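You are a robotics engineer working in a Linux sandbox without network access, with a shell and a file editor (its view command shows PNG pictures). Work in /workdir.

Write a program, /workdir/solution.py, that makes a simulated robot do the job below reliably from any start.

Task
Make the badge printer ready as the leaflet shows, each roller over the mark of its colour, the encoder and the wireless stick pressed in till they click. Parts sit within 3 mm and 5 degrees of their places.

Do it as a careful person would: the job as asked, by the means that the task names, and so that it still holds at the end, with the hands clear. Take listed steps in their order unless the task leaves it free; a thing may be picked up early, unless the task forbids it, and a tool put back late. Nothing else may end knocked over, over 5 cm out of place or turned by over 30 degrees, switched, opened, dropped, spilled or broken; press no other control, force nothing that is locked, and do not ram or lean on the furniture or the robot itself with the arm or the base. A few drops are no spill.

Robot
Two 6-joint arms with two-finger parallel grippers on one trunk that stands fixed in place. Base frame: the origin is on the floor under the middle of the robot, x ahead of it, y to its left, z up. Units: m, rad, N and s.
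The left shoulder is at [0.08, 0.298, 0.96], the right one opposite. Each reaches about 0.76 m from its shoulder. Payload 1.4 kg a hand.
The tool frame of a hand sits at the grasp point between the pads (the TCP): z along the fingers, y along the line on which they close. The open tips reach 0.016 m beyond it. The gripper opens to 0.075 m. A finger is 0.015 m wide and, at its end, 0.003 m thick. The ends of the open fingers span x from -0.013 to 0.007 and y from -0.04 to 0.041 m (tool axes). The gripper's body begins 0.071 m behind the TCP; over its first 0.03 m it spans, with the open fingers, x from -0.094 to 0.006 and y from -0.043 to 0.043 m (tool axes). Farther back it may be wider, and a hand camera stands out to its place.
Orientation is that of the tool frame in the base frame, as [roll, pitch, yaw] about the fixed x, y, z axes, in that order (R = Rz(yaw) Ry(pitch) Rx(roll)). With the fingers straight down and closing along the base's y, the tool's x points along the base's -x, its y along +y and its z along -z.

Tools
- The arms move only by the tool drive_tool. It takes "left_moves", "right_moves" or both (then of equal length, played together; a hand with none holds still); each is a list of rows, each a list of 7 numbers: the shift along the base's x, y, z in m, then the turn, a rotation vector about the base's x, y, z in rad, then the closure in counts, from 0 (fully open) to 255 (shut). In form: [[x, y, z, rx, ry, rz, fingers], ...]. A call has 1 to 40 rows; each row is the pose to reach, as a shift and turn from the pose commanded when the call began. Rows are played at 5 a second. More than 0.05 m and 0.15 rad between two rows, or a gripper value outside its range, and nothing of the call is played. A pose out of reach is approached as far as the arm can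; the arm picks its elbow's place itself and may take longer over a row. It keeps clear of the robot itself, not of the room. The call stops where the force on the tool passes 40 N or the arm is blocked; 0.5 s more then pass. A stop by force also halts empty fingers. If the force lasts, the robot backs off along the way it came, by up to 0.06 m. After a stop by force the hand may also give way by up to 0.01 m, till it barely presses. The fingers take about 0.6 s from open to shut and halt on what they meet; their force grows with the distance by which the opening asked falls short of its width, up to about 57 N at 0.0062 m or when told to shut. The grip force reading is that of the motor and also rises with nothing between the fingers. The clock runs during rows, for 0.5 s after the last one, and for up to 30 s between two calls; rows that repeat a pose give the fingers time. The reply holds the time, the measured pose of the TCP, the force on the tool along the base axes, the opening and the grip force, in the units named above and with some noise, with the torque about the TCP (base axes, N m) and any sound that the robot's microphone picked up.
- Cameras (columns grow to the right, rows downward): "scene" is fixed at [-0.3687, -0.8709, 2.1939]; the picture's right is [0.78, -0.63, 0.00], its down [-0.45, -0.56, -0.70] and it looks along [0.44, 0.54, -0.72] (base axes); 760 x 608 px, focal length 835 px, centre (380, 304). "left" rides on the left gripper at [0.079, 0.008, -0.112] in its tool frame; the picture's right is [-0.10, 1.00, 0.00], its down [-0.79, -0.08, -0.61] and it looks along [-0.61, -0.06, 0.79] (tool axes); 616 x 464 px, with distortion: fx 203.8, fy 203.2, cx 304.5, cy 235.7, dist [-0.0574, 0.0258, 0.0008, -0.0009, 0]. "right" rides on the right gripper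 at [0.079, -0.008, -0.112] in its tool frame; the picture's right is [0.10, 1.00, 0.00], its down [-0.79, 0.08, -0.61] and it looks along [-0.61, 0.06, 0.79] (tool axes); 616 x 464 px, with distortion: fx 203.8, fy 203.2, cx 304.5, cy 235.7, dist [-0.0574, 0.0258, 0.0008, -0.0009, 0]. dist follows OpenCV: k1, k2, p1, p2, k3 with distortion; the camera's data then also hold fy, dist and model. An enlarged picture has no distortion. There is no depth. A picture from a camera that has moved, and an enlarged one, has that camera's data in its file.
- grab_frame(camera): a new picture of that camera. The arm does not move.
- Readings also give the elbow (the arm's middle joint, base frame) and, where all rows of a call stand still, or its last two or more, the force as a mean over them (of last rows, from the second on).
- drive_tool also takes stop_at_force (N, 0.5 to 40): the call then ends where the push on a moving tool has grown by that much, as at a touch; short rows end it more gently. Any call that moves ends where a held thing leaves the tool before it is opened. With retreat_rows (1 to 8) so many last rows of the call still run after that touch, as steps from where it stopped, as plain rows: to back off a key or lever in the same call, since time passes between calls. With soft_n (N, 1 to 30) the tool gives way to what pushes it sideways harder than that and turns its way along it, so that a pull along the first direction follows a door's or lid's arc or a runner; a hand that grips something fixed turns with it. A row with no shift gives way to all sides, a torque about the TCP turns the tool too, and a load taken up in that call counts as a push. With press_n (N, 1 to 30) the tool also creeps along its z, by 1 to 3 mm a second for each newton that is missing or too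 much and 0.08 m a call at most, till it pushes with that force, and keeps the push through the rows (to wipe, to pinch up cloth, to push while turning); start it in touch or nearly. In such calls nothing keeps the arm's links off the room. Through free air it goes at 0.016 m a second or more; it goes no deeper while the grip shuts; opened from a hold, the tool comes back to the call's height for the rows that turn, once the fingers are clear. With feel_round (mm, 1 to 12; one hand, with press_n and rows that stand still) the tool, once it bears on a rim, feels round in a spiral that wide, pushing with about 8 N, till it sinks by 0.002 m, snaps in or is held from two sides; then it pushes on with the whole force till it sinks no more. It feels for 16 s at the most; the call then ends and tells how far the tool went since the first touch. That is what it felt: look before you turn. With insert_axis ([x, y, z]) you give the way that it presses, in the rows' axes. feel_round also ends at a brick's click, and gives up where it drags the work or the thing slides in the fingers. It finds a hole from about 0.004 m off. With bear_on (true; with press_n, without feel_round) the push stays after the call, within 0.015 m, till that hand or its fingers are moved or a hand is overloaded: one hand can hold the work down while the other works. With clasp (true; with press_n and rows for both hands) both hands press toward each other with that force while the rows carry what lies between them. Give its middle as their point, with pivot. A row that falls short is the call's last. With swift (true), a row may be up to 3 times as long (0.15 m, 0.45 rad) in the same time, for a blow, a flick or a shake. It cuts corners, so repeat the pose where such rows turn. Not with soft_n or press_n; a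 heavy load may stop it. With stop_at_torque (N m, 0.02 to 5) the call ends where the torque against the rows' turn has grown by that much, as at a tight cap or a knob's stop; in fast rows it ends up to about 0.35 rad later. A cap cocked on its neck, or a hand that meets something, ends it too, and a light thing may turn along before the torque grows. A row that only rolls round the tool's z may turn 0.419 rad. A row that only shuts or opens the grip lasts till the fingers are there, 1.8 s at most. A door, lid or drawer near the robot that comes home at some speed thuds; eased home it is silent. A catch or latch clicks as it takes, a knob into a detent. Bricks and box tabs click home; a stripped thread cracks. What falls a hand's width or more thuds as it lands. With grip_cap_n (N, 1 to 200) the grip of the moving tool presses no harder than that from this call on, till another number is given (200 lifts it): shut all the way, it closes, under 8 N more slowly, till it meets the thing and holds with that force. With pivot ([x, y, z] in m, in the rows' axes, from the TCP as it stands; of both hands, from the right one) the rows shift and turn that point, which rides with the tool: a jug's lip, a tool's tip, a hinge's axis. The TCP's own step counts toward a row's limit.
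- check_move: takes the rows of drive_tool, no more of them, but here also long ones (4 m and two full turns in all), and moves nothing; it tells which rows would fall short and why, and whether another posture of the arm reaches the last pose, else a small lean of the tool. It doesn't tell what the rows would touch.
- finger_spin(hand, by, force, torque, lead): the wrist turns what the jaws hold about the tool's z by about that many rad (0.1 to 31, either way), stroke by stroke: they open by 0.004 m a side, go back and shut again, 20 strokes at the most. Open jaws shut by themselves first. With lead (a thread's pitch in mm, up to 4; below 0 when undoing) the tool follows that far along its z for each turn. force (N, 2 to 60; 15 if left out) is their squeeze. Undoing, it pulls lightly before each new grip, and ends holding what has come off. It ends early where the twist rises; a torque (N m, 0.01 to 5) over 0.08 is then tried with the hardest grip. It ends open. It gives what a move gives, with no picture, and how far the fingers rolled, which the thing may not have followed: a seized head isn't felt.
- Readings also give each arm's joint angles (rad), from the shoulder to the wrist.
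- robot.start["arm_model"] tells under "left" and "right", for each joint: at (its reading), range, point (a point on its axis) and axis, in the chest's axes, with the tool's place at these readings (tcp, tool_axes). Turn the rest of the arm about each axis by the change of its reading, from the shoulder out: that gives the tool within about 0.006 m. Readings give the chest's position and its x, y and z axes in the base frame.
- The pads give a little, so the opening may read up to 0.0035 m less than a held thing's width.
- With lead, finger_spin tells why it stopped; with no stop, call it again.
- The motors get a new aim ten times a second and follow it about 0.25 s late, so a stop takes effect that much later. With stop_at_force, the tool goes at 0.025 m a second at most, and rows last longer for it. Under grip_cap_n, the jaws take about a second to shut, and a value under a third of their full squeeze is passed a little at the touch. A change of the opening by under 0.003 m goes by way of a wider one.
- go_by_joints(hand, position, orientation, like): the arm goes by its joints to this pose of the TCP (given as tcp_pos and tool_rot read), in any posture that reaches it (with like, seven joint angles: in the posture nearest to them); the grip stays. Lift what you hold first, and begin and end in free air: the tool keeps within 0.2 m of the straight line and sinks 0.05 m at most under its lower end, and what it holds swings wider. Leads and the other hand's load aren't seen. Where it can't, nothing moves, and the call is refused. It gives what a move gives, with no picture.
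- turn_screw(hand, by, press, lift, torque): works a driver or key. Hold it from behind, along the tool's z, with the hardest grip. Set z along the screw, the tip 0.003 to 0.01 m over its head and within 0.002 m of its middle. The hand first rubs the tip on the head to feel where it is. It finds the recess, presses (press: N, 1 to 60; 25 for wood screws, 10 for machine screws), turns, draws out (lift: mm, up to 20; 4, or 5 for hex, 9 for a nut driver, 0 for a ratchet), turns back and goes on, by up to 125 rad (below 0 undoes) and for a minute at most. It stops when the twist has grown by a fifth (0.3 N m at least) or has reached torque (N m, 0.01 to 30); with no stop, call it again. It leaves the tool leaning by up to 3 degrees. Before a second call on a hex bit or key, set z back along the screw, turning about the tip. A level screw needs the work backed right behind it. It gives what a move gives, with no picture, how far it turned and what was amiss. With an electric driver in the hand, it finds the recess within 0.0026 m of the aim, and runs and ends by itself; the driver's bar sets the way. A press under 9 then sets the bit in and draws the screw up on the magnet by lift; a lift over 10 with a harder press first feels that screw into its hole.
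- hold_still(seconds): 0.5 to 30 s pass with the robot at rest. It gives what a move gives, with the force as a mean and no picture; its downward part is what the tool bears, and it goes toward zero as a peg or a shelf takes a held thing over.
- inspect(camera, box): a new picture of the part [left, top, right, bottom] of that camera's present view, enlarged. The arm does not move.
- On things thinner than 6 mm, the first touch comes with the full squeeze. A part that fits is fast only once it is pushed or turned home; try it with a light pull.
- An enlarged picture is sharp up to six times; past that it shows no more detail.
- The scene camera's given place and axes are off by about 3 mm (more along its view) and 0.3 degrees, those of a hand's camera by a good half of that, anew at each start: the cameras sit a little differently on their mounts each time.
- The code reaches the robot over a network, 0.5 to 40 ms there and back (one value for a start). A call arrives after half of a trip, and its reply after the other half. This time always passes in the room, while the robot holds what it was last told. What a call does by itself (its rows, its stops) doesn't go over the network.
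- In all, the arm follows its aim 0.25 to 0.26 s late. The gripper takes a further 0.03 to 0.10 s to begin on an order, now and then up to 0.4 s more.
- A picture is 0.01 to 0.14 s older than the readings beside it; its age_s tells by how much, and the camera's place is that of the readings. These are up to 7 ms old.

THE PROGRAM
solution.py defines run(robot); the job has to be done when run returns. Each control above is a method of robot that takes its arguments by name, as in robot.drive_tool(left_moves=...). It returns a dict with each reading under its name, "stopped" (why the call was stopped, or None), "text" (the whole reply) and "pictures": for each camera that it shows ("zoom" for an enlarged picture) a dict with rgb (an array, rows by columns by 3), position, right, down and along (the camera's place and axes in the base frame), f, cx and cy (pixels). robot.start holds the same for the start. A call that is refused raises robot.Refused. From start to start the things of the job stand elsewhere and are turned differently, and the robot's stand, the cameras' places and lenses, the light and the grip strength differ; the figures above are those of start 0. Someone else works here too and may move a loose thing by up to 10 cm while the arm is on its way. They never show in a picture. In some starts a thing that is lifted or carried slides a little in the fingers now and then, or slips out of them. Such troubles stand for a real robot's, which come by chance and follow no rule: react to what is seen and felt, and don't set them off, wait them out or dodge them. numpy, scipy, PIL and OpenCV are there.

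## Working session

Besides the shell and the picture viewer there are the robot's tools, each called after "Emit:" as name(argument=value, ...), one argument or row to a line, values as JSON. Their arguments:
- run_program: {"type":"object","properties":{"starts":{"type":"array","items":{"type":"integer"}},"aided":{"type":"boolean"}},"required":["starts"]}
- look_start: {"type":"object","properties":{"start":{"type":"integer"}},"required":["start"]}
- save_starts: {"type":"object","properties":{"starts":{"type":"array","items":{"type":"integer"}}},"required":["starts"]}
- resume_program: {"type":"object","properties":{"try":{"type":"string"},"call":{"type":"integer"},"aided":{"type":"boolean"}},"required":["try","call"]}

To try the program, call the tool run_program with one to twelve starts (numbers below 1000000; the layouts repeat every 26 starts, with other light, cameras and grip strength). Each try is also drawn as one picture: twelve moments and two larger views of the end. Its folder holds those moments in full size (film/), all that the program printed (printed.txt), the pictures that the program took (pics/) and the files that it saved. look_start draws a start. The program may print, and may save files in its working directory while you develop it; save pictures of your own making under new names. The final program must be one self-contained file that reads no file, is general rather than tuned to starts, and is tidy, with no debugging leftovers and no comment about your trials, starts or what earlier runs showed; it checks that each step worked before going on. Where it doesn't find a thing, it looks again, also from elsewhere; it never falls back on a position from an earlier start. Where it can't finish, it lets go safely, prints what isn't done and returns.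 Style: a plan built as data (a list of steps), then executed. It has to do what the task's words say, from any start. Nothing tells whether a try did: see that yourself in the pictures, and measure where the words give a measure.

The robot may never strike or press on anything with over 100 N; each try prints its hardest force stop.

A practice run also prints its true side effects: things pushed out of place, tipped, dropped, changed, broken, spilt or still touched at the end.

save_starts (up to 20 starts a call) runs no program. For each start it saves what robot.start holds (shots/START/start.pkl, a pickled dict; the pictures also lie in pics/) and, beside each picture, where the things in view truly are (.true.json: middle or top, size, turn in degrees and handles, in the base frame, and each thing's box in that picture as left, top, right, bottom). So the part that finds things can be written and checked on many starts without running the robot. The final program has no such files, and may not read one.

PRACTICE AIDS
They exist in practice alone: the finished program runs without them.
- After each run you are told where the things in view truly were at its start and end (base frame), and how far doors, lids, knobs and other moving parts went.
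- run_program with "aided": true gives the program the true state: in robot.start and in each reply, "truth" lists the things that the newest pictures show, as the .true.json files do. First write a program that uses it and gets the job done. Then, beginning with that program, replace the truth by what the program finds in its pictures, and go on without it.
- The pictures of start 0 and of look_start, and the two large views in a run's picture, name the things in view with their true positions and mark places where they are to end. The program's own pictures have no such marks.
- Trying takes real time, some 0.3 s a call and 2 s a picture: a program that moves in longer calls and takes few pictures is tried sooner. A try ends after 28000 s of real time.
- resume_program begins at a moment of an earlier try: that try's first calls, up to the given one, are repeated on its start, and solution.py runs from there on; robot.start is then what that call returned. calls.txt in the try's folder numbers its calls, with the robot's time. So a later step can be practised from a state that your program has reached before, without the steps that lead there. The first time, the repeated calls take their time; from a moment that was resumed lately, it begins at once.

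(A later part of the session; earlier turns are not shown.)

```bash
cd /workdir/dev; cat src/e_motion.py; cp -r src src_bak13
```

```text
# ---------------------------------------------------------------- what is known, and how well

JITTER = spread(0.15, 0.08)


class Belief:
    """The doubts about the arms' errors and about the things' poses, as one covariance."""

    def __init__(self):
        self.covariance, self.slots = np.zeros((0, 0)), {}

    def renew(self, member, covariance):
        """Gives a member a doubt of its own, unrelated to the others."""
        if member not in self.slots:
            size = len(self.covariance)
            self.slots[member] = np.arange(size, size + len(covariance))
            self.covariance = np.pad(self.covariance, (0, len(covariance)))
        self.fade(member, 0.0, covariance)

    def fade(self, member, keep, covariance):
        """Keeps a share of a member's last unknowns, and adds new doubt to them."""
        slots = self.slots[member][-len(covariance):]
        self.covariance[slots] *= np.reshape(keep, (-1, 1))
        self.covariance[:, slots] *= keep
        self.covariance[np.ix_(slots, slots)] += covariance

    def tie(self, thing, carrier):
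        """Adds to a thing's doubt that of the thing which carries it."""
        mixing = np.eye(len(self.covariance))
        mixing[np.ix_(self.slots[thing], self.slots[carrier])] = adjoint(inv(thing.pose) @ carrier.pose)
        self.covariance = mixing @ self.covariance @ mixing.T

    def effects(self, arm, pose, thing=None):
        """How the unknowns move a pose, or the thing at it, in its own axes, as an arm's camera sees it."""
        rows = np.zeros((6, len(self.covariance)))
        rows[:, self.slots[arm]] = -adjoint(inv(pose)) @ arm.effects()
        if thing:
            rows[:, self.slots[thing]] = np.eye(6)
        return rows

    def doubt(self, arm, pose, thing=None):
        rows = self.effects(arm, pose, thing)
        return rows @ self.covariance @ rows.T + JITTER

    def learn(self, arm, thing, fit):
        """Takes in a fit that began from the present pose and doubt of a thing."""
        doubt = self.doubt(arm, thing.pose, thing)
        gain = self.covariance @ self.effects(arm, thing.pose, thing).T @ inv(doubt)
        self.covariance -= gain @ (doubt - inv(inv(doubt) + fit.information)) @ gain.T
        self.covariance = (self.covariance + self.covariance.T) / 2
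        seen, noise = inv(arm.tool) @ fit.pose, JITTER @ inv(doubt) @ offset(thing.pose, fit.pose)
        for rest in (0, noise):
            step = gain @ (offset(thing.pose, arm.tool @ seen) - rest)
            for member, slots in self.slots.items():
                member.correct(step[slots])


# ---------------------------------------------------------------- moving an arm

# Each joint sticks until its aim leads by some angle, and its link has some play against its motor.
STICKING = np.array([0.48, 1.55, 0.95, 0.75, 0.85, 0.9]) * DEG
PLAY = np.array([0.13, 0.06, 0.06, 0.07, 0.12, 0.08]) * DEG
SCATTER = np.array([0.1, 0.2, 0.22, 0.16, 0.14, 0.16]) * DEG
LEAST_STEP = 0.1 * DEG
STIFFNESS = np.array([80.0, 80, 80, 11, 11, 11])
FOLDED = np.array([50, 0, 100, 68, 0, 0]) * DEG
LEAST_BEND, LEANS = 16 * DEG, np.arange(0, 30, 0.25) * DEG
LEFT_OVER = spread(0.9, 0.22)
GRIP_FORCE = 30
LIFT = 0.035


def directions(steps):
    """The way that each joint goes in each step; a run too short to be made counts as standing still."""
    runs = np.cumsum(np.diff(steps >= 0, axis=0, prepend=True), axis=0)
    totals = np.array([np.bincount(run, step)[run] for run, step in zip(runs.T, steps.T)]).T
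    return np.sign(totals) * (np.abs(totals) > LEAST_STEP)


class Trouble(Exception):
    """Something did not come off, but may be tried again."""


class Lost(Trouble):
    """A part is neither in the hand nor where it should be."""


class Stuck(Exception):
    """There is no way to go on."""


class Arm:
    """An arm with its camera. Joint angles are those of the links, short of their constant errors."""

    def __init__(self, robot, name, belief):
        self.robot, self.name, self.side, self.belief = robot, name, SIDES[name], belief
        self.shoulder = frame(SHOULDER * (1, self.side, 1))
        self.aim = self.reading(robot.start)
        self.motors = postures(self.side, self.aim)
        self.lens, self.grey = robot.start["pictures"][name], None
        self.mount = inv(self.aim) @ camera_pose(self.lens)
        self.sticking, self.sag = STICKING.copy(), np.zeros(6)
        self.gap = self.opening = self.grip = FULL_GAP
        self.held = self.hold = self.first_hold = self.hold_doubt = self.lack = None
        self.heard, self.angles, self.adrift = "", robot.start[name + "_joint angles"], False
        # Six errors each: the shoulder's pose, the joints' zeros, what is left at the tool, the links' play.
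        self.errors = np.zeros(24)
        belief.renew(self, np.diag(np.r_[np.diag(spread(4, 0.5)), np.full(6, 2 * DEG) ** 2, np.diag(LEFT_OVER), PLAY ** 2]))
        self.correct(0)

    def call(self, control, **arguments):
        try:
            return getattr(self.robot, control)(**arguments)
        except self.robot.Refused as refusal:
            raise Trouble(f"{control} was refused: {refusal}") from refusal

    def reading(self, reply):
        return frame(reply[self.name + "_tcp_pos"], from_angles(reply[self.name + "_tool_rot"]))

    def correct(self, step):
        self.errors += step
        self.root = self.shoulder @ nudge(self.errors[:6]) @ inv(self.shoulder)
        self.joints = self.motors + self.errors[18:]
        self.tool = self.frames(self.joints)[-1]
        if self.held:
            self.held.pose = self.tool @ self.hold

    def frames(self, joints):
        frames = [self.root @ pose for pose in links(self.side, joints + self.errors[6:12])]
        return frames[:6] + [frames[6] @ nudge(self.errors[12:18])]

    def joints_for(self, tools):
        return postures(self.side, inv(self.root) @ tools @ inv(nudge(self.errors[12:18]))) - self.errors[6:12]

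    def effects(self):
        frames = self.frames(self.joints)
        return np.c_[adjoint(self.shoulder), twists(frames), adjoint(frames[-1]), twists(frames)]

    def take_in(self, reply, brisk=False):
        """Follows the readings. The further the arm has gone, the less is known about its small errors."""
        motors = postures(self.side, self.reading(reply))
        keep = np.repeat([np.exp(-norm(motors - self.motors) / (60 * DEG)), 0.0 if brisk else 0.65], 6)
        self.errors[12:] *= keep
        self.belief.fade(self, keep, np.diag((1 - keep ** 2) * np.r_[np.diag(LEFT_OVER), PLAY ** 2]))
        self.motors, self.gap = motors, max(reply[self.name + "_finger_gap"], 0.0)
        self.heard, self.angles = self.heard + reply["text"], reply[self.name + "_joint angles"]
        self.correct(0)

    # -- seeing

    def body(self):
        return [(fingers(round(self.gap / MM)), self.tool), (HAND_BODY, self.tool)]

    def picture(self, box):
        picture = self.call("inspect", camera=self.name, box=[int(v) for v in box])["pictures"]["zoom"]
        return View(picture, self.tool @ self.mount, self.grey)

    def picture_of(self, points, margin=12):
        """An enlarged picture that holds some points."""
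        local = carry(inv(self.tool @ self.mount), points)
        slopes = local[:, :2] / np.maximum(local[:, 2:], 0.03)
        pixels = slopes * self.lens["f"] + (self.lens["cx"], self.lens["cy"])
        size = np.array(self.lens["rgb"].shape[1::-1])
        low, high = np.clip([pixels.min(0) - margin, pixels.max(0) + margin], 0.1 * size, 0.9 * size)
        half = max(np.max((high - low) / size), 0.18) * size / 2
        middle = np.clip((low + high) / 2, half, size - half)
        return self.picture([*(middle - half), *(middle + half)])

    def find_fingers(self):
        """Finds out how the camera sits on the hand."""
        shape = fingers(round(self.gap / MM))
        view = self.picture_of(carry(self.tool, shape.corners[shape.corners[:, 2] > -0.02]), 25)
        fit = align([view], shape, self.tool, 2 * spread(1.7, 0.05), [(HAND_BODY, self.tool)])
        if fit.quality > 0.25:
            self.mount = inv(fit.pose) @ self.tool @ self.mount

    # -- keeping clear

    def room(self, joints, gap, obstacles, load=None, least=0.0):
        """For some postures, the share of their wanted room that the hand, its load, the wrist and the forearm have."""
        frames, hand = self.frames(joints), hand_balls(round(gap / MM))
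        if load is not None:
            hand = np.r_[hand, np.c_[load, np.zeros((len(load), 2))]]
        pieces = {6: hand, 3: WRIST_BALLS, 2: FOREARM_BALLS}
        points = np.concatenate([carry_each(frames[link], balls[:, :3]) for link, balls in pieces.items()], -2)
        balls = np.concatenate(list(pieces.values()))
        return room(points, balls[:, 3], np.maximum(balls[:, 4], least), obstacles)

    def reach(self, tool):
        """The posture for a pose of the tool, which leans outward if that is needed to keep the elbow bent."""
        place, joints = tool[:3, 3], self.joints_for(tool)
        if joints[2] < LEAST_BEND:
            axis = unit(np.cross(self.shoulder[:3, 3] - place, tool[:3, :3] @ TOOL_OFFSET))
            leaning = self.joints_for(np.array([frame(place, turn(lean * axis) @ tool[:3, :3]) for lean in LEANS]))
            joints = leaning[np.argmax(np.minimum(leaning[:, 2], LEAST_BEND))]
        return np.clip(joints, JOINT_LOW + 2.5 * DEG, JOINT_HIGH - 2.5 * DEG)

    def line(self, start, end):
        """Postures along a straight line of the tool."""
        way = np.r_[end[:3, 3] - start[:3, 3], unturn(end[:3, :3] @ start[:3, :3].T)]
        shares = np.linspace(0, 1, int(norm(way[:3]) / 0.005) + 2)
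        return np.array([self.reach(frame(start[:3, 3] + s * way[:3], turn(s * way[3:]) @ start[:3, :3])) for s in shares])

    def travel(self, goal, obstacles):
        """Goes up, across and down to a pose of the tool, no higher than it takes to keep clear."""
        if self.adrift:
            self.find_aim()
        load = carry(self.hold, self.held.outline) if self.held else None
        gap = max(self.gap, self.opening)
        points = np.r_[hand_balls(round(gap / MM))[:, :3], np.zeros((0, 3)) if load is None else load]
        routes = []
        for level, fold in [(z, 0) for z in np.arange(0.77, 0.94, 0.02)] + [(z, f) for z in (0.86, 0.92, 1.0) for f in (0, 0.3, 0.6, 1)]:
            up, down = (self.line(pose, shifted(pose, UP * max(level - carry(pose, points)[:, 2].min(), 0)))
                        for pose in (self.tool, goal))
            stops = np.array([up[-1], up[-1], down[-1], down[-1]])
            stops[1:3, 1:5] += fold * (FOLDED[1:5] - stops[1:3, 1:5])
            across = np.concatenate([np.linspace(a, b, int(norm(b - a) / 0.04) + 2) for a, b in zip(stops, stops[1:])])
            routes.append((self.room(across, gap, obstacles, load, 0.025).min(), np.r_[up, across, down[::-1]]))
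            if routes[-1][0] >= 1:
                break
        share, route = max(routes, key=lambda option: option[0])
        if share < 0.1:
            raise Trouble("there is no free way")
        self.follow(route, 0.028)
        self.adapt()

    def fold(self, obstacles):
        folded = FOLDED * (self.side, 1, 1, 1, 1, 1)
        if norm(self.joints - folded) > 0.1:
            self.travel(self.frames(folded)[-1], obstacles)

    # -- driving

    def go_to(self, pose):
        """Goes through free air to a pose as the readings give it."""
        self.call("go_by_joints", hand=self.name, position=pose[:3, 3].tolist(), orientation=to_angles(pose),
                  like=list(self.angles))
        self.aim, self.adrift = pose, False
        self.take_in(self.call("hold_still", seconds=0.8), brisk=True)

    def find_aim(self):
        """A stop leaves the motors' aim unknown; this sets it anew, a little higher up."""
        self.follow(self.line(self.tool, shifted(self.tool, UP * LIFT)), 0.008)
        with suppress(Trouble):
            self.go_to(self.aim)

    def drive(self, aims, brisk=False, **options):
        """Plays aims for the motors, in as many rows and calls as that takes."""
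        poses = [self.aim]
        for pose in links(self.side, np.array(aims))[-1]:
            start, way = poses[-1], offset(poses[-1], pose)
            count = int(max(norm(way[:3]) / 0.045, norm(way[3:]) / 0.12)) + 1
            poses += [start @ nudge(way * k / count) for k in range(1, count)] + [pose]
        closure = int(round(255 * (1 - self.opening / FULL_GAP)))
        poses = poses[1:]
        while poses:
            rows = np.array([[*(pose[:3, 3] - self.aim[:3, 3]), *unturn(pose[:3, :3] @ self.aim[:3, :3].T)] for pose in poses[:40]])
            rows = rows[np.maximum.accumulate(norm(rows[:, 3:], axis=1)) < 2.0]
            reply = self.call("drive_tool", **{self.name + "_moves": [row + [closure] for row in rows.tolist()]}, **options)
            self.aim, poses = poses[len(rows) - 1], poses[len(rows):]
            if reply["stopped"]:
                self.aim, self.adrift, poses, brisk = self.reading(reply), True, [], True
            self.take_in(reply, brisk)
        if self.held and (self.gap < 0.5 * self.grip or "left the tool" in reply["text"]):
            raise Lost("it slipped out of the fingers")
        if reply["stopped"]:
            raise Trouble(reply["stopped"])

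    def bearing(self, joints, force):
        """The lead of the aim with which the hand's load, or else its pads, can push with some force."""
        frames = self.frames(joints)
        point = carry(frames[-1] @ self.hold, self.held.shape.middle) if self.held else carry(frames[-1], PAD)
        return twists(frames).T @ np.r_[force, np.cross(point, force)] / STIFFNESS

    def follow(self, route, pace, push=None, urge=0.0):
        """Goes along postures at some metres a row, leading each joint by its friction, and relaxes there.

        It may push with some force at the end. Tells by how much each joint fell short."""
        places = links(self.side, route)[-1][:, :3, 3]
        lengths = np.maximum(norm(np.diff(places, axis=0), axis=1), 0.25 * norm(np.diff(route, axis=0), axis=1))
        marks = np.r_[0, np.cumsum(lengths + 1e-9)]
        count = int(marks[-1] / pace + 2 + 2 * (marks[-1] > 2 * pace))
        speeds = np.minimum(np.minimum(np.arange(1, count + 1) / 2, np.arange(count, 0, -1) ** 1.5 / 6), 1)
        path = np.array([np.interp(np.cumsum(speeds) / speeds.sum() * marks[-1], marks, joint) for joint in route.T]).T
        ways = directions(np.diff(path, axis=0, prepend=[self.joints]))
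        motors, aims = self.motors, []
        for joints, way in zip(path, ways):
            motors = np.where(way, joints - self.errors[18:], motors)
            reach = norm((links(self.side, joints)[-1] - self.shoulder)[:2, 3])
            rest = motors + self.sag - (0, 0.6 * DEG * reach, 0, 0, 0, 0)
            if self.held:
                rest = rest + self.bearing(joints, UP * self.held.weight)
            aims.append(rest + way * (self.sticking * (1, 0.3 + 1.72 * reach, 1, 1, 1, 1) + urge))
        aims += aims[-1:] * 2
        if push is not None:
            aims += [aims[-1] + share * self.bearing(path[-1], push) for share in (0.3, 0.6, 0.85, 1, 1, 1, 0.5)]
        self.drive(aims + [rest], pace > 0.015)
        short = np.clip((motors - self.motors) * ways[-1], -0.6 * DEG, 0.6 * DEG)
        self.lack = (short + urge * np.abs(ways[-1]), ways[-1], pace < 0.015)
        return short

    def adapt(self):
        """Learns friction and sag from the last move, which met nothing."""
        needed, way, slow = self.lack
        self.sag = np.clip(self.sag + 0.2 * needed * way, -0.6 * DEG, 0.6 * DEG)
        self.sticking = np.clip(self.sticking + 0.15 * needed * slow, 0.6 * STICKING, 1.6 * STICKING)

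    def glide(self, goal):
        self.follow(self.line(self.tool, goal), 0.008)
        self.adapt()

    def drag(self, goal, force):
        """Glides to a pose while the fingertips push with some force."""
        sag, self.sag = self.sag, self.sag + self.bearing(self.joints, force)
        try:
            self.follow(self.line(self.tool, goal), 0.004)
        finally:
            self.sag = sag

    def motions(self, focus):
        """How each joint moves a frame on the tool, in that frame's axes."""
        return adjoint(inv(self.tool @ focus)) @ twists(self.frames(self.joints))

    def settle(self, goal, focus, measure, tries=4):
        """Brings a frame on the tool near a pose, by some measure of the miss, moving as few joints as will do."""
        urge = np.zeros(6)
        for _ in range(tries):
            miss, effects = measure @ offset(self.tool @ focus, goal), measure @ self.motions(focus)
            options = []
            for chosen in product((0, 1), repeat=6):
                used = effects * chosen
                step = np.linalg.solve(used.T @ used + np.eye(6) / (4 * DEG) ** 2, used.T @ miss)
                if np.all(np.abs(step[np.flatnonzero(chosen)]) > LEAST_STEP):
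                    options.append((np.sum((miss - used @ step) ** 2) + np.sum((used * SCATTER) ** 2), step))
            step = min(options, key=lambda option: option[0])[1]
            if norm(miss) < 1 or not step.any():
                break
            urge += 0.35 * self.follow(np.array([self.joints, self.joints + step]), 0.005, urge=urge)
            self.adapt()

    def set_fingers(self, opening):
        self.opening = opening
        self.drive([postures(self.side, self.aim)] * (3 if opening else 7), grip_cap_n=GRIP_FORCE)
```

```bash
cd /workdir/dev; grep -an "PLAN\|SAY\|ROUND\|FOUND" ../runs/046_start105/log.txt | cut -c1-220 | sed -n 1,60p; python rv.py 046_start105 131r 132r; cp ov.png ov105.png; python rv.py 046_start108 127 128 127r 128r; cp ov.png ov108.png
```

```text
8:ROUND [5, 6, 7, 8] prin1.00 leaf0.69 hopp0.62
33:ROUND [9, 10, 11, 12] prin1.00 leaf0.69 rest0.57 stan0.72 enco0.55 cass0.54 hood0.84 hopp0.62 stac0.70 weig0.60 lid0.60 catc0.84
34:PLAN feed roller left cost0.3 w22 gap 39 tilt15d q[  8  26 111  31   6  20] -> tilt15d q[-11  52  52  64  -2 -11] to [542.1 194.9 810.4]  c20 0.8s
81:PLAN cleaning roller left cost0.4 w16 gap 34 tilt15d q[ 16  28 106  35   8  28] -> tilt15d q[-17  53  48  67  -4 -17] to [539.7 144.9 810.8]  c43 0.2s
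124:PLAN encoder left cost0.2 w30 gap 48 tilt0u q[ 39  47  74  61   0 -61] -> tilt0u q[  -9   55   44   82    1 -100] to [540.9 170.7 797.9]  c64 0.2s
181:PLAN ribbon cassette left cost0.3 w58 gap 75 tilt10u q[-11  45  81  65   4 -20] -> tilt10u q[ -5  53  45  83  11 -96] to [540.3 170.6 825.1]  c87 0.6s
225:PLAN hood left cost0.8 w56 gap 74 tilt35d q[28 55 48 66 32 64] -> tilt35d q[-16  30  80  39  -8 -15] to [539.9 170.7 798.3]  c108 2.6s
272:PLAN hopper right cost1.8 w2 gap 19 tilt40d q[17 64 43 36 16 23] -> tilt40d q[38 46 61 39 23 33] to [537.1 39.2 798.7]  c134 0.5s
317:PLAN card stack right cost2.8 w54 gap 72 tilt50d q[65 42 91 48 49 96] -> tilt50d q[ 27  57  41  52 -43 -48] to [537.5 39.9 837.6]  c159 1.6s
332:SAY card stack: the fingers missed it
345:ROUND [67, 68, 69, 70] prin1.00 leaf0.69 rest0.45 stan0.45 stac0.49 weig0.58 lid0.68 catc0.68
364:ROUND [71, 72, 73, 74] prin1.00 leaf0.69 rest0.73 stan0.75 stac0.60 weig0.61 lid0.70 catc0.68
365:FOUND printer [536.1 171.4 -1.1], leaflet [834.8 175.5 -1.2], roller rest [386.7 363.0 -15.0], stick stand [388.8 122.1 -4.8], feed roller [537.1 197.7 -1.1], cleaning roller [535.3 145.6 -1.1], encoder [536.2 171.5 
366:PLAN card stack right cost2.1 w54 gap 72 tilt40d q[52 35 82 37 31 48] -> tilt55d q[ 26  55  49  43 -47 -47] to [534.2 41.1 838.0]  c189 4.8s
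377:SAY card stack: it has been moved
378:PLAN card stack right cost1.8 w54 gap 72 tilt29d q[48 40 71 47 21 47] -> tilt55d q[ 26  54  49  43 -47 -46] to [533.0 40.9 837.9]  c197 8.2s
397:SAY card stack: the fingers missed it
405:ROUND [82, 83, 84, 85] prin1.00 leaf0.69 rest0.45 stan0.45 weig0.45 lid0.45 catc0.58
419:ROUND [86, 87, 88, 89] prin1.00 leaf0.69 rest0.74 stan0.74 stac0.36 weig0.50 lid0.45 catc0.87
425:ROUND [90, 91, 92, 93] prin1.00 leaf0.69 rest0.74 stan0.74 stac0.36 weig0.50 lid0.45 catc0.87
435:ROUND [94, 95, 96, 97] prin1.00 leaf0.69 rest0.74 stan0.74 stac0.38 weig0.54 lid0.45 catc0.87
439:ROUND [98, 99, 100, 101] prin1.00 leaf0.69 rest0.74 stan0.74 stac0.38 weig0.54 lid0.45 catc0.87
452:ROUND [102, 103, 104, 105] prin1.00 leaf0.69 rest0.77 stan0.74 stac0.69 weig0.67 lid0.45 catc0.87
453:FOUND printer [534.6 169.9 -1.2], leaflet [833.2 173.6 -1.2], roller rest [386.2 361.3 -15.2], stick stand [387.5 120.0 -5.3], feed roller [535.7 196.2 -1.2], cleaning roller [533.8 144.1 -1.2], encoder [534.7 169.9 
454:PLAN card stack left cost2.3 w54 gap 72 tilt35d q[-52  31 113   6 -13 -22] -> tilt35d q[-21  57  38  74  33  64] to [532.5 39.6 832.6]  c257 3.4s
526:PLAN card weight left cost0.6 w28 gap 46 tilt30d q[-41  58  55  41  12  19] -> tilt30d q[-30  48  54  53 -14 -28] to [532.4 39.6 823.0]  c286 0.3s
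569:PLAN hopper lid left cost0.6 w36 gap 54 tilt30d q[-61  60  51  47 -19 -39] -> tilt30d q[-30  47  51  57 -14 -28] to [532.4 39.7 846.0]  c308 0.3s
610:PLAN catcher right cost2.7 w60 gap 75 tilt10d q[ 2 57 54 59  3 23] -> tilt10d q[35 38 90 41  1 14] to [373.0 -84.6 740.0]  c327 7.9s
613:SAY catcher: it is not where it was
618:ROUND [133, 134, 135, 136] prin1.00 leaf0.69 rest0.45 stan0.45
627:ROUND [137, 138, 139, 140] prin1.00 leaf0.69 rest0.75 stan0.73
636:ROUND [141, 142, 143, 144] prin1.00 leaf0.69 rest0.78 stan0.73
645:ROUND [145, 146, 147, 148] prin1.00 leaf0.69 rest0.78 stan0.73
652:ROUND [149, 150, 151, 152] prin1.00 leaf0.69 rest0.78 stan0.73
662:ROUND [153, 154, 155, 156] prin1.00 leaf0.69 rest0.78 stan0.78 catc0.70
663:FOUND printer [534.2 170.2 -1.2], leaflet [832.8 173.9 -1.3], roller rest [386.1 361.5 -15.2], stick stand [387.3 119.9 -5.5], feed roller [535.3 196.4 -1.2], cleaning roller [533.4 144.4 -1.2], encoder [534.3 170.2 
664:PLAN catcher right cost2.7 w60 gap 75 tilt10d q[ 2 57 54 59  3 23] -> tilt10d q[35 38 90 42  2 13] to [373.0 -84.6 740.0]  c367 8.9s
667:SAY catcher: it is not where it was
674:ROUND [159, 160, 161, 162] prin1.00 leaf0.69 rest0.70 stan0.45
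685:ROUND [163, 164, 165, 166] prin1.00 leaf0.69 rest0.76 stan0.74
693:ROUND [167, 168, 169, 170] prin1.00 leaf0.69 rest0.78 stan0.74
701:ROUND [171, 172, 173, 174] prin1.00 leaf0.69 rest0.78 stan0.74
706:ROUND [175, 176, 177, 178] prin1.00 leaf0.69 rest0.78 stan0.74
715:ROUND [179, 180, 181, 182] prin1.00 leaf0.69 rest0.78 stan0.76 catc0.69
716:FOUND printer [534.2 170.3 -1.2], leaflet [832.8 174.0 -1.3], roller rest [386.2 361.6 -15.3], stick stand [387.4 119.9 -5.6], feed roller [535.3 196.5 -1.2], cleaning roller [533.4 144.5 -1.2], encoder [534.3 170.3 
717:PLAN catcher right cost2.7 w60 gap 75 tilt10d q[ 2 57 54 59  4 23] -> tilt10d q[35 38 90 42  2 14] to [373.0 -84.6 740.0]  c408 8.0s
720:SAY catcher: it is not where it was
726:ROUND [185, 186, 187, 188] prin1.00 leaf0.69 rest0.45 stan0.45
736:ROUND [189, 190, 191, 192] prin1.00 leaf0.69 rest0.78 stan0.75
744:ROUND [193, 194, 195, 196] prin1.00 leaf0.69 rest0.80 stan0.75
750:ROUND [197, 198, 199, 200] prin1.00 leaf0.69 rest0.80 stan0.75 catc0.42
754:ROUND [201, 202, 203, 204] prin1.00 leaf0.69 rest0.80 stan0.75 catc0.42
764:ROUND [205, 206, 207, 208] prin1.00 leaf0.69 rest0.80 stan0.78 catc0.71
765:FOUND printer [534.2 170.5 -1.2], leaflet [832.8 174.3 -1.2], roller rest [386.2 361.8 -15.3], stick stand [387.4 120.0 -5.6], feed roller [535.3 196.8 -1.2], cleaning roller [533.4 144.7 -1.2], encoder [534.3 170.6 
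766:PLAN catcher right cost2.7 w60 gap 75 tilt10d q[ 2 57 54 59  4 23] -> tilt10d q[35 38 90 41  2 14] to [373.0 -84.6 740.0]  c451 8.4s
769:SAY catcher: it is not where it was
774:ROUND [211, 212, 213, 214] prin1.00 leaf0.69 rest0.45 stan0.45
783:ROUND [215, 216, 217, 218] prin1.00 leaf0.69 rest0.78 stan0.73
788:ROUND [219, 220, 221, 222] prin1.00 leaf0.69 rest0.79 stan0.73
794:ROUND [223, 224, 225, 226] prin1.00 leaf0.69 rest0.79 stan0.73
```

View /workdir/dev/ov105.png

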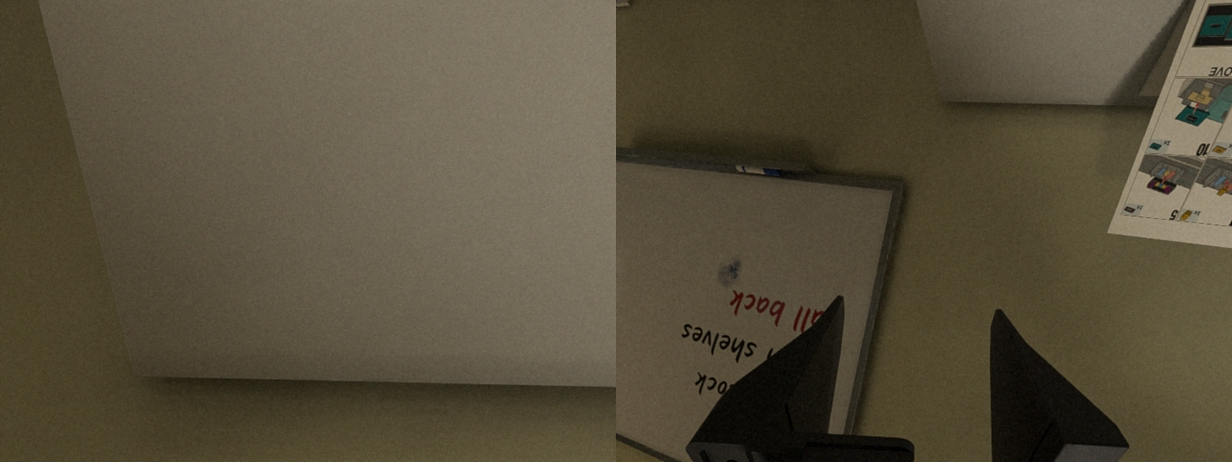

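View /workdir/dev/ov108.png

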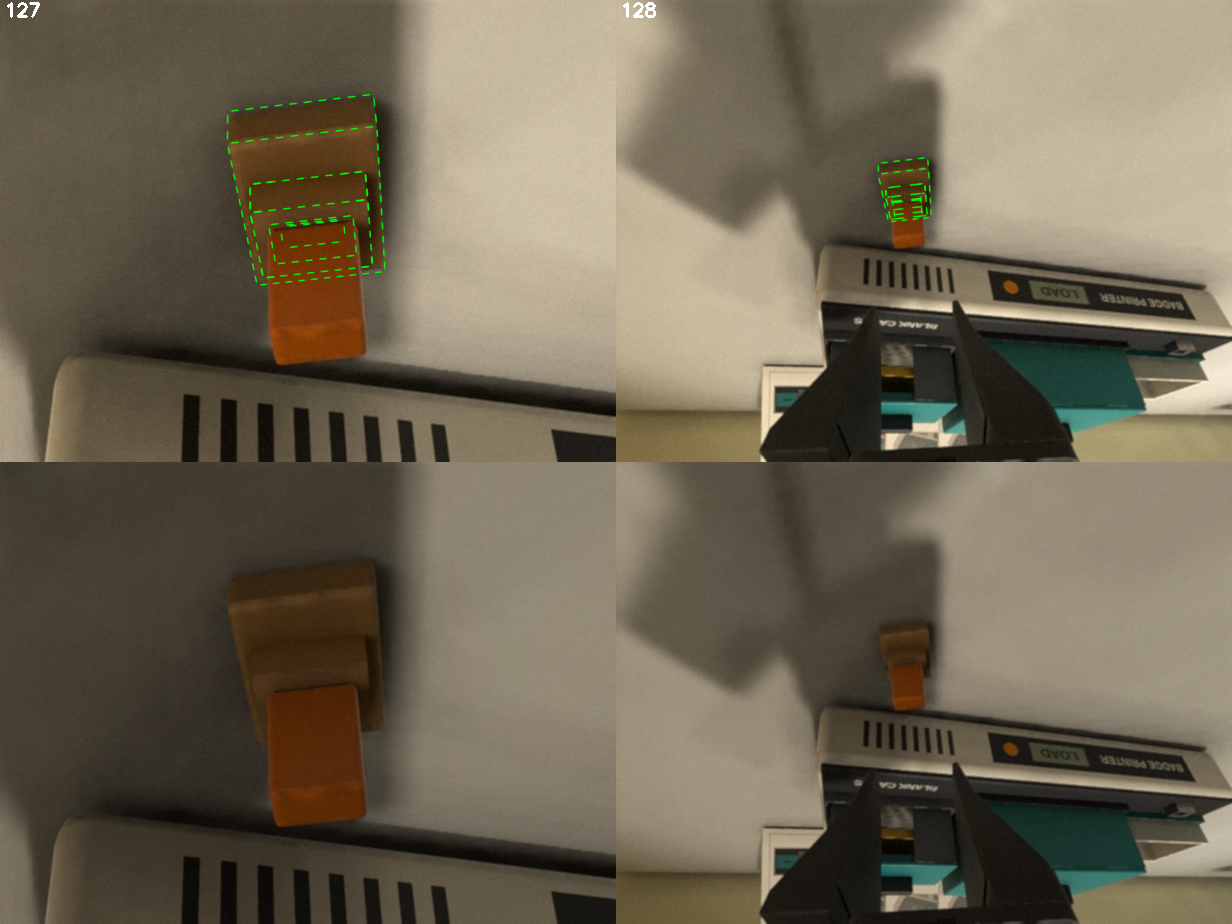

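```bash
cd /workdir/dev; sed -n 596,668p ../runs/046_start105/log.txt | cut -c1-260; grep -a FOUND ../runs/046_start105/log.txt | cut -c150-700 | head -4; ls ../runs/046_start105/ ; cat ../runs/046_start105/printed.txt | head
```

```text
  l p4 dq[-0.0 0.4 0.8 -1.2 -0.0 -0.0] miss[-0.1 -0.0 -0.4 0.2 -0.0 0.0] mm[0.6 -0.9 1.9] gap35.3 t733 c323 REL[-0.7 1.0 -0.0 0.1 -0.3 -0.1]
    pic129 hopper lid q0.55 n32 d[0.2 -0.0 -0.1 -0.0 0.2 -0.0] sd[0.3 0.2 0.3 0.3 0.5 0.3]
    pic129 hopper lid q0.60 n37 d[1.0 -0.0 0.3 -0.0 0.1 -0.2] sd[4.6 0.9 4.0 1.2 7.0 1.2]
    pic129 hopper lid q0.60 n37 d[1.0 -0.0 0.3 0.0 0.1 -0.2] sd[8.0 2.2 7.0 5.0 12.0 5.0]
    pic129 ? q0.57 n130 d[-0.2 -0.4 0.3 0.0 -0.0 -0.1] sd[0.8 1.3 0.7 0.2 0.2 0.2]
    pic129 hopper q0.40 n23 d[-0.1 -0.0 -0.0 0.0 0.0 0.0] sd[0.3 0.3 0.3 0.1 0.2 0.1]
  fingers 44.3 -> 44.1
  l p8 dq[0.0 -0.5 -8.1 8.7 0.0 0.0] miss[0.1 0.3 0.2 -0.3 -0.1 -0.1] mm[0.7 0.5 -3.3] gap44.1 t738 c326 
    pic130 ? q0.56 n129 d[-0.0 0.5 0.2 -0.0 -0.0 0.1] sd[1.0 1.4 0.9 0.2 0.2 0.2]
    pic130 hopper q0.51 n27 d[-0.1 0.0 -0.1 0.0 0.0 0.0] sd[0.3 0.3 0.3 0.2 0.2 0.1]
    pic130 hopper lid q0.63 n50 d[-0.2 0.4 -0.1 -0.0 -0.0 0.2] sd[0.5 0.5 0.4 0.2 0.2 0.4]
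    pic130 hopper lid q0.72 n48 d[-0.3 0.5 -0.3 0.0 0.2 -0.0] sd[5.0 5.0 5.0 6.0 6.0 6.0]
    pic130 hopper lid q0.63 n49 d[-0.1 0.4 -0.1 -0.0 -0.0 0.1] sd[0.5 0.5 0.4 0.2 0.2 0.4]
DONE hopper lid True [-0.1 0.3 -0.0 0.0 -0.0 0.1] t738
PLAN catcher right cost2.7 w60 gap 75 tilt10d q[ 2 57 54 59  3 23] -> tilt10d q[35 38 90 41  1 14] to [373.0 -84.6 740.0]  c327 7.9s
  l p28 dq[79.9 -47.7 59.2 0.6 13.4 27.9] miss[0.1 -0.1 -0.2 0.2 0.1 -0.0] mm[0.2 0.2 1.2] gap44.1 t753 c328 
  r p28 dq[-31.8 37.4 24.7 -32.9 -42.1 -12.1] miss[32.6 -36.0 -27.3 32.9 42.9 10.9] mm[-123.4 98.2 402.7] gap74.9 t753 c329 
SAY catcher: it is not where it was
  r p28 dq[-10.3 6.3 29.7 -29.1 -33.7 -12.3] miss[11.3 -5.6 -31.2 29.0 35.1 11.4] mm[-79.9 -46.9 185.3] gap35.7 t755 c332 
  l p28 dq[-30.9 18.9 -43.1 4.5 10.3 13.8] miss[0.1 0.2 0.1 0.1 -0.2 -0.2] mm[-0.5 0.9 -2.2] gap0.8 t759 c333 
    pic133 ? q0.53 n142 d[0.7 0.1 1.0 0.1 -0.1 -0.2] sd[2.1 2.2 1.6 0.3 0.3 0.3]
    pic133 ? q0.54 n144 d[0.5 0.2 1.1 0.1 -0.0 -0.2] sd[5.8 5.3 4.7 0.7 0.7 0.7]
ROUND [133, 134, 135, 136] prin1.00 leaf0.69 rest0.45 stan0.45
  l p28 dq[3.6 -10.0 14.2 16.0 -4.7 6.4] miss[-0.0 -0.2 0.1 0.0 0.0 0.1] mm[-0.4 -0.3 0.4] gap0.8 t767 c338 
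  r p28 dq[-7.0 -4.3 46.4 -14.2 -41.6 -4.0] miss[7.5 4.2 -46.7 13.9 43.4 3.9] mm[49.8 -48.0 219.9] gap0.0 t768 c339 
    pic137 ? q0.67 n260 d[-1.4 -0.3 -0.6 0.1 0.1 -0.1] sd[1.7 2.1 1.5 0.2 0.2 0.3]
    pic138 ? q0.51 n23 d[0.0 -0.0 0.0 0.0 0.0 -0.0] sd[0.4 0.4 0.4 0.1 0.1 0.1]
    pic138 ? q0.51 n23 d[-0.1 -0.0 0.3 0.0 0.0 0.0] sd[5.3 5.0 4.8 0.6 0.6 0.6]
    pic137 roller rest q0.78 n75 d[0.1 0.1 -0.2 -0.0 -0.0 -0.0] sd[0.5 0.4 0.6 0.2 0.2 0.1]
    pic138 roller rest q0.76 n36 d[0.0 -0.0 -0.1 -0.0 0.0 -0.0] sd[0.3 0.3 0.6 0.1 0.2 0.1]
    pic137 stick stand q0.80 n31 d[-0.0 0.1 -0.1 0.0 -0.0 -0.0] sd[0.4 0.4 0.5 0.2 0.2 0.8]
ROUND [137, 138, 139, 140] prin1.00 leaf0.69 rest0.75 stan0.73
  r p28 dq[-14.9 23.9 20.3 -31.1 -39.8 -102.9] miss[-21.5 4.1 -36.3 3.4 -49.8 8.2] mm[46.5 -57.8 185.3] gap0.0 t776 c344 
  l p28 dq[-24.4 28.1 -25.2 -17.7 -6.4 66.5] miss[-0.1 0.2 -0.1 -0.1 0.1 -0.1] mm[0.6 -0.9 -0.9] gap0.8 t780 c345 
    pic141 ? q0.54 n178 d[1.3 0.6 0.6 0.1 -0.2 -0.2] sd[1.7 1.9 1.3 0.3 0.3 0.3]
    pic141 ? q0.53 n175 d[1.4 0.7 0.7 0.1 -0.4 -0.2] sd[4.9 4.8 4.1 0.7 0.7 0.7]
    pic144 ? q0.55 n150 d[1.5 -0.7 0.3 -0.0 -0.0 -0.2] sd[3.8 2.8 2.5 0.3 0.3 0.3]
    pic144 ? q0.55 n151 d[1.6 -1.1 0.5 -0.0 -0.1 -0.3] sd[8.1 6.5 6.2 0.7 0.7 0.7]
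    pic141 roller rest q0.81 n66 d[0.7 0.3 -0.9 0.0 -0.1 -0.1] sd[0.4 0.5 0.7 0.2 0.2 0.2]
    pic144 roller rest q0.82 n46 d[0.2 -0.1 -0.8 -0.1 -0.1 -0.0] sd[0.6 0.9 0.9 0.2 0.2 0.2]
ROUND [141, 142, 143, 144] prin1.00 leaf0.69 rest0.78 stan0.73
  r p28 dq[-6.5 -25.1 60.3 -4.0 41.3 66.1] miss[3.8 24.8 -60.0 -2.0 -46.9 -62.1] mm[162.7 110.9 196.3] gap0.0 t783 c350 
  l p28 dq[-6.9 -6.7 2.8 5.7 1.1 -87.1] miss[-0.0 -0.0 0.1 0.2 -0.0 0.2] mm[-0.9 0.0 -0.4] gap0.8 t788 c351 
    pic145 ? q0.59 n197 d[-0.2 -0.4 0.2 -0.0 -0.0 0.0] sd[1.6 2.0 1.1 0.3 0.3 0.3]
    pic146 ? q0.43 n129 d[-0.1 0.2 0.2 0.1 -0.1 -0.1] sd[0.3 0.3 0.4 0.1 0.1 0.1]
    pic146 ? q0.45 n136 d[0.2 0.2 0.4 0.1 -0.6 -0.2] sd[4.5 4.5 3.6 0.6 0.6 0.6]
    pic148 ? q0.51 n105 d[0.8 -3.6 -3.5 -0.4 -0.1 0.0] sd[2.6 2.0 1.5 0.2 0.2 0.3]
    pic148 ? q0.52 n107 d[0.8 -3.9 -3.6 -0.4 -0.2 0.1] sd[7.8 6.4 5.9 0.6 0.6 0.7]
    pic148 roller rest q0.78 n41 d[0.1 -0.6 -1.3 -0.1 -0.2 0.1] sd[0.6 1.0 0.9 0.2 0.2 0.2]
ROUND [145, 146, 147, 148] prin1.00 leaf0.69 rest0.78 stan0.73
  l p28 dq[43.3 6.5 -10.7 5.1 7.8 16.3] miss[0.1 -0.1 0.3 -0.1 0.1 0.2] mm[-0.4 -0.0 -0.5] gap0.8 t794 c356 
  r p28 dq[39.5 -2.9 25.5 15.8 54.3 78.4] miss[-39.5 2.2 -24.2 -16.8 -54.7 -78.1] mm[171.9 -228.2 198.4] gap0.0 t795 c357 
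    pic149 ? q0.59 n96 d[1.4 0.7 0.4 0.1 -0.1 0.0] sd[2.1 2.0 1.9 0.3 0.3 0.3]
    pic152 ? q0.54 n109 d[1.1 2.0 2.7 0.2 -0.1 -0.0] sd[2.2 1.7 1.2 0.2 0.2 0.2]
    pic152 ? q0.53 n108 d[1.1 2.4 2.8 0.3 -0.1 -0.1] sd[7.7 6.3 5.9 0.6 0.6 0.6]
    pic152 roller rest q0.81 n42 d[0.0 -0.0 -0.3 -0.0 -0.0 0.0] sd[0.5 0.9 0.8 0.2 0.2 0.1]
ROUND [149, 150, 151, 152] prin1.00 leaf0.69 rest0.78 stan0.73
  r p28 dq[-3.7 -44.6 85.4 8.7 44.6 51.9] miss[3.6 45.1 -86.6 -8.5 -45.6 -51.9] mm[301.8 92.0 220.2] gap0.0 t798 c362 
  l p28 dq[-41.0 -33.4 48.2 -3.9 -9.7 -24.3] miss[-0.0 -0.0 -0.4 0.3 -0.2 -0.3] mm[0.4 0.3 1.9] gap0.8 t802 c363 
    pic153 ? q0.65 n232 d[-1.5 0.4 -1.1 -0.0 0.2 0.0] sd[1.6 2.1 1.4 0.3 0.3 0.3]
    pic154 ? q0.59 n112 d[0.0 0.0 0.0 -0.0 -0.0 -0.0] sd[0.4 0.4 0.4 0.1 0.2 0.1]
    pic156 ? q0.56 n109 d[-2.9 0.8 0.1 0.1 0.2 0.1] sd[2.1 1.7 1.2 0.2 0.2 0.2]
    pic153 roller rest q0.80 n25 d[0.0 -0.0 -0.0 -0.0 0.0 -0.0] sd[0.5 0.4 0.6 0.2 0.2 0.1]
    pic154 roller rest q0.79 n94 d[0.3 -0.0 -0.5 -0.1 -0.0 -0.0] sd[0.4 0.3 0.6 0.2 0.2 0.1]
    pic156 roller rest q0.81 n42 d[0.0 -0.1 -0.4 -0.0 -0.0 0.0] sd[0.5 0.9 0.8 0.1 0.2 0.1]
    pic153 stick stand q0.86 n31 d[-0.0 -0.2 0.1 -0.0 0.0 -0.1] sd[0.3 0.3 0.5 0.2 0.2 0.7]
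ROUND [153, 154, 155, 156] prin1.00 leaf0.69 rest0.78 stan0.78 catc0.70
FOUND printer [534.2 170.2 -1.2], leaflet [832.8 173.9 -1.3], roller rest [386.1 361.5 -15.2], stick stand [387.3 119.9 -5.5], feed roller [535.3 196.4 -1.2], cleaning roller [533.4 144.4 -1.2], encoder [534.3 170.2 -0.6], ribbon cassette [534.7 170.2 178.8], 
PLAN catcher right cost2.7 w60 gap 75 tilt10d q[ 2 57 54 59  3 23] -> tilt10d q[35 38 90 42  2 13] to [373.0 -84.6 740.0]  c367 8.9s
  l p28 dq[56.2 -3.4 14.0 -10.2 1.7 8.6] miss[0.1 -0.2 0.1 -0.2 0.1 0.1] mm[0.2 0.3 0.3] gap0.8 t816 c368 
  r p28 dq[5.5 7.8 44.8 2.1 50.9 80.8] miss[-4.5 -15.5 -36.2 -6.1 -43.6 -80.6] mm[99.8 29.5 399.1] gap74.5 t818 c370 
SAY catcher: it is not where it was
  l p28 dq[-30.9 19.0 -43.3 4.8 10.3 13.7] miss[0.0 0.4 -0.3 0.1 -0.2 -0.1] mm[0.5 0.8 -1.5] gap0.8 t822 c373 
.7 -1.1], cleaning roller [535.3 145.6 -1.1], encoder [536.2 171.5 -0.5], ribbon cassette [536.6 171.4 178.9], hood [536.1 171.3 178.7], hopper [534.2 41.1 178.7], card stack [403.5 28.9 -92.3], card weight [460.2 -88.5 114.7], hopper lid [349.3 -167.5 160.5], catcher [536.1 -286.3 69.7], wireless stick [388.8 122.1 -4.8]
.2 -1.2], cleaning roller [533.8 144.1 -1.2], encoder [534.7 169.9 -0.5], ribbon cassette [535.1 169.9 178.8], hood [534.6 169.8 178.6], hopper [532.5 39.6 178.6], card stack [323.7 -11.2 -120.0], card weight [458.1 -90.8 114.6], hopper lid [346.8 -169.6 160.3], catcher [533.9 -289.4 69.5], wireless stick [387.5 120.0 -5.3]
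.4 -1.2], cleaning roller [533.4 144.4 -1.2], encoder [534.3 170.2 -0.6], ribbon cassette [534.7 170.2 178.8], hood [534.1 170.1 178.6], hopper [532.1 39.8 178.6], card stack [532.4 39.7 178.6], card weight [532.4 39.1 178.4], hopper lid [532.3 39.6 178.7], catcher [533.1 -286.9 69.6], wireless stick [387.3 119.9 -5.5]
.5 -1.2], cleaning roller [533.4 144.5 -1.2], encoder [534.3 170.3 -0.6], ribbon cassette [534.7 170.3 178.8], hood [534.1 170.2 178.6], hopper [532.1 39.9 178.6], card stack [532.4 39.8 178.6], card weight [532.4 39.2 178.4], hopper lid [532.3 39.7 178.7], catcher [533.1 -286.6 69.6], wireless stick [387.4 119.9 -5.6]
calls.txt
film
film.png
log.pkl
log.txt
pics
printed.txt
solution.py
t383 card stack: the fingers missed it
t425 card stack: it has been moved
t489 card stack: the fingers missed it
t753 catcher: it is not where it was
t818 catcher: it is not where it was
t874 catcher: it is not where it was
t934 catcher: it is not where it was
t998 catcher: it is not where it was
t1060 catcher: it is not where it was
t1127 catcher: it is not where it was
```

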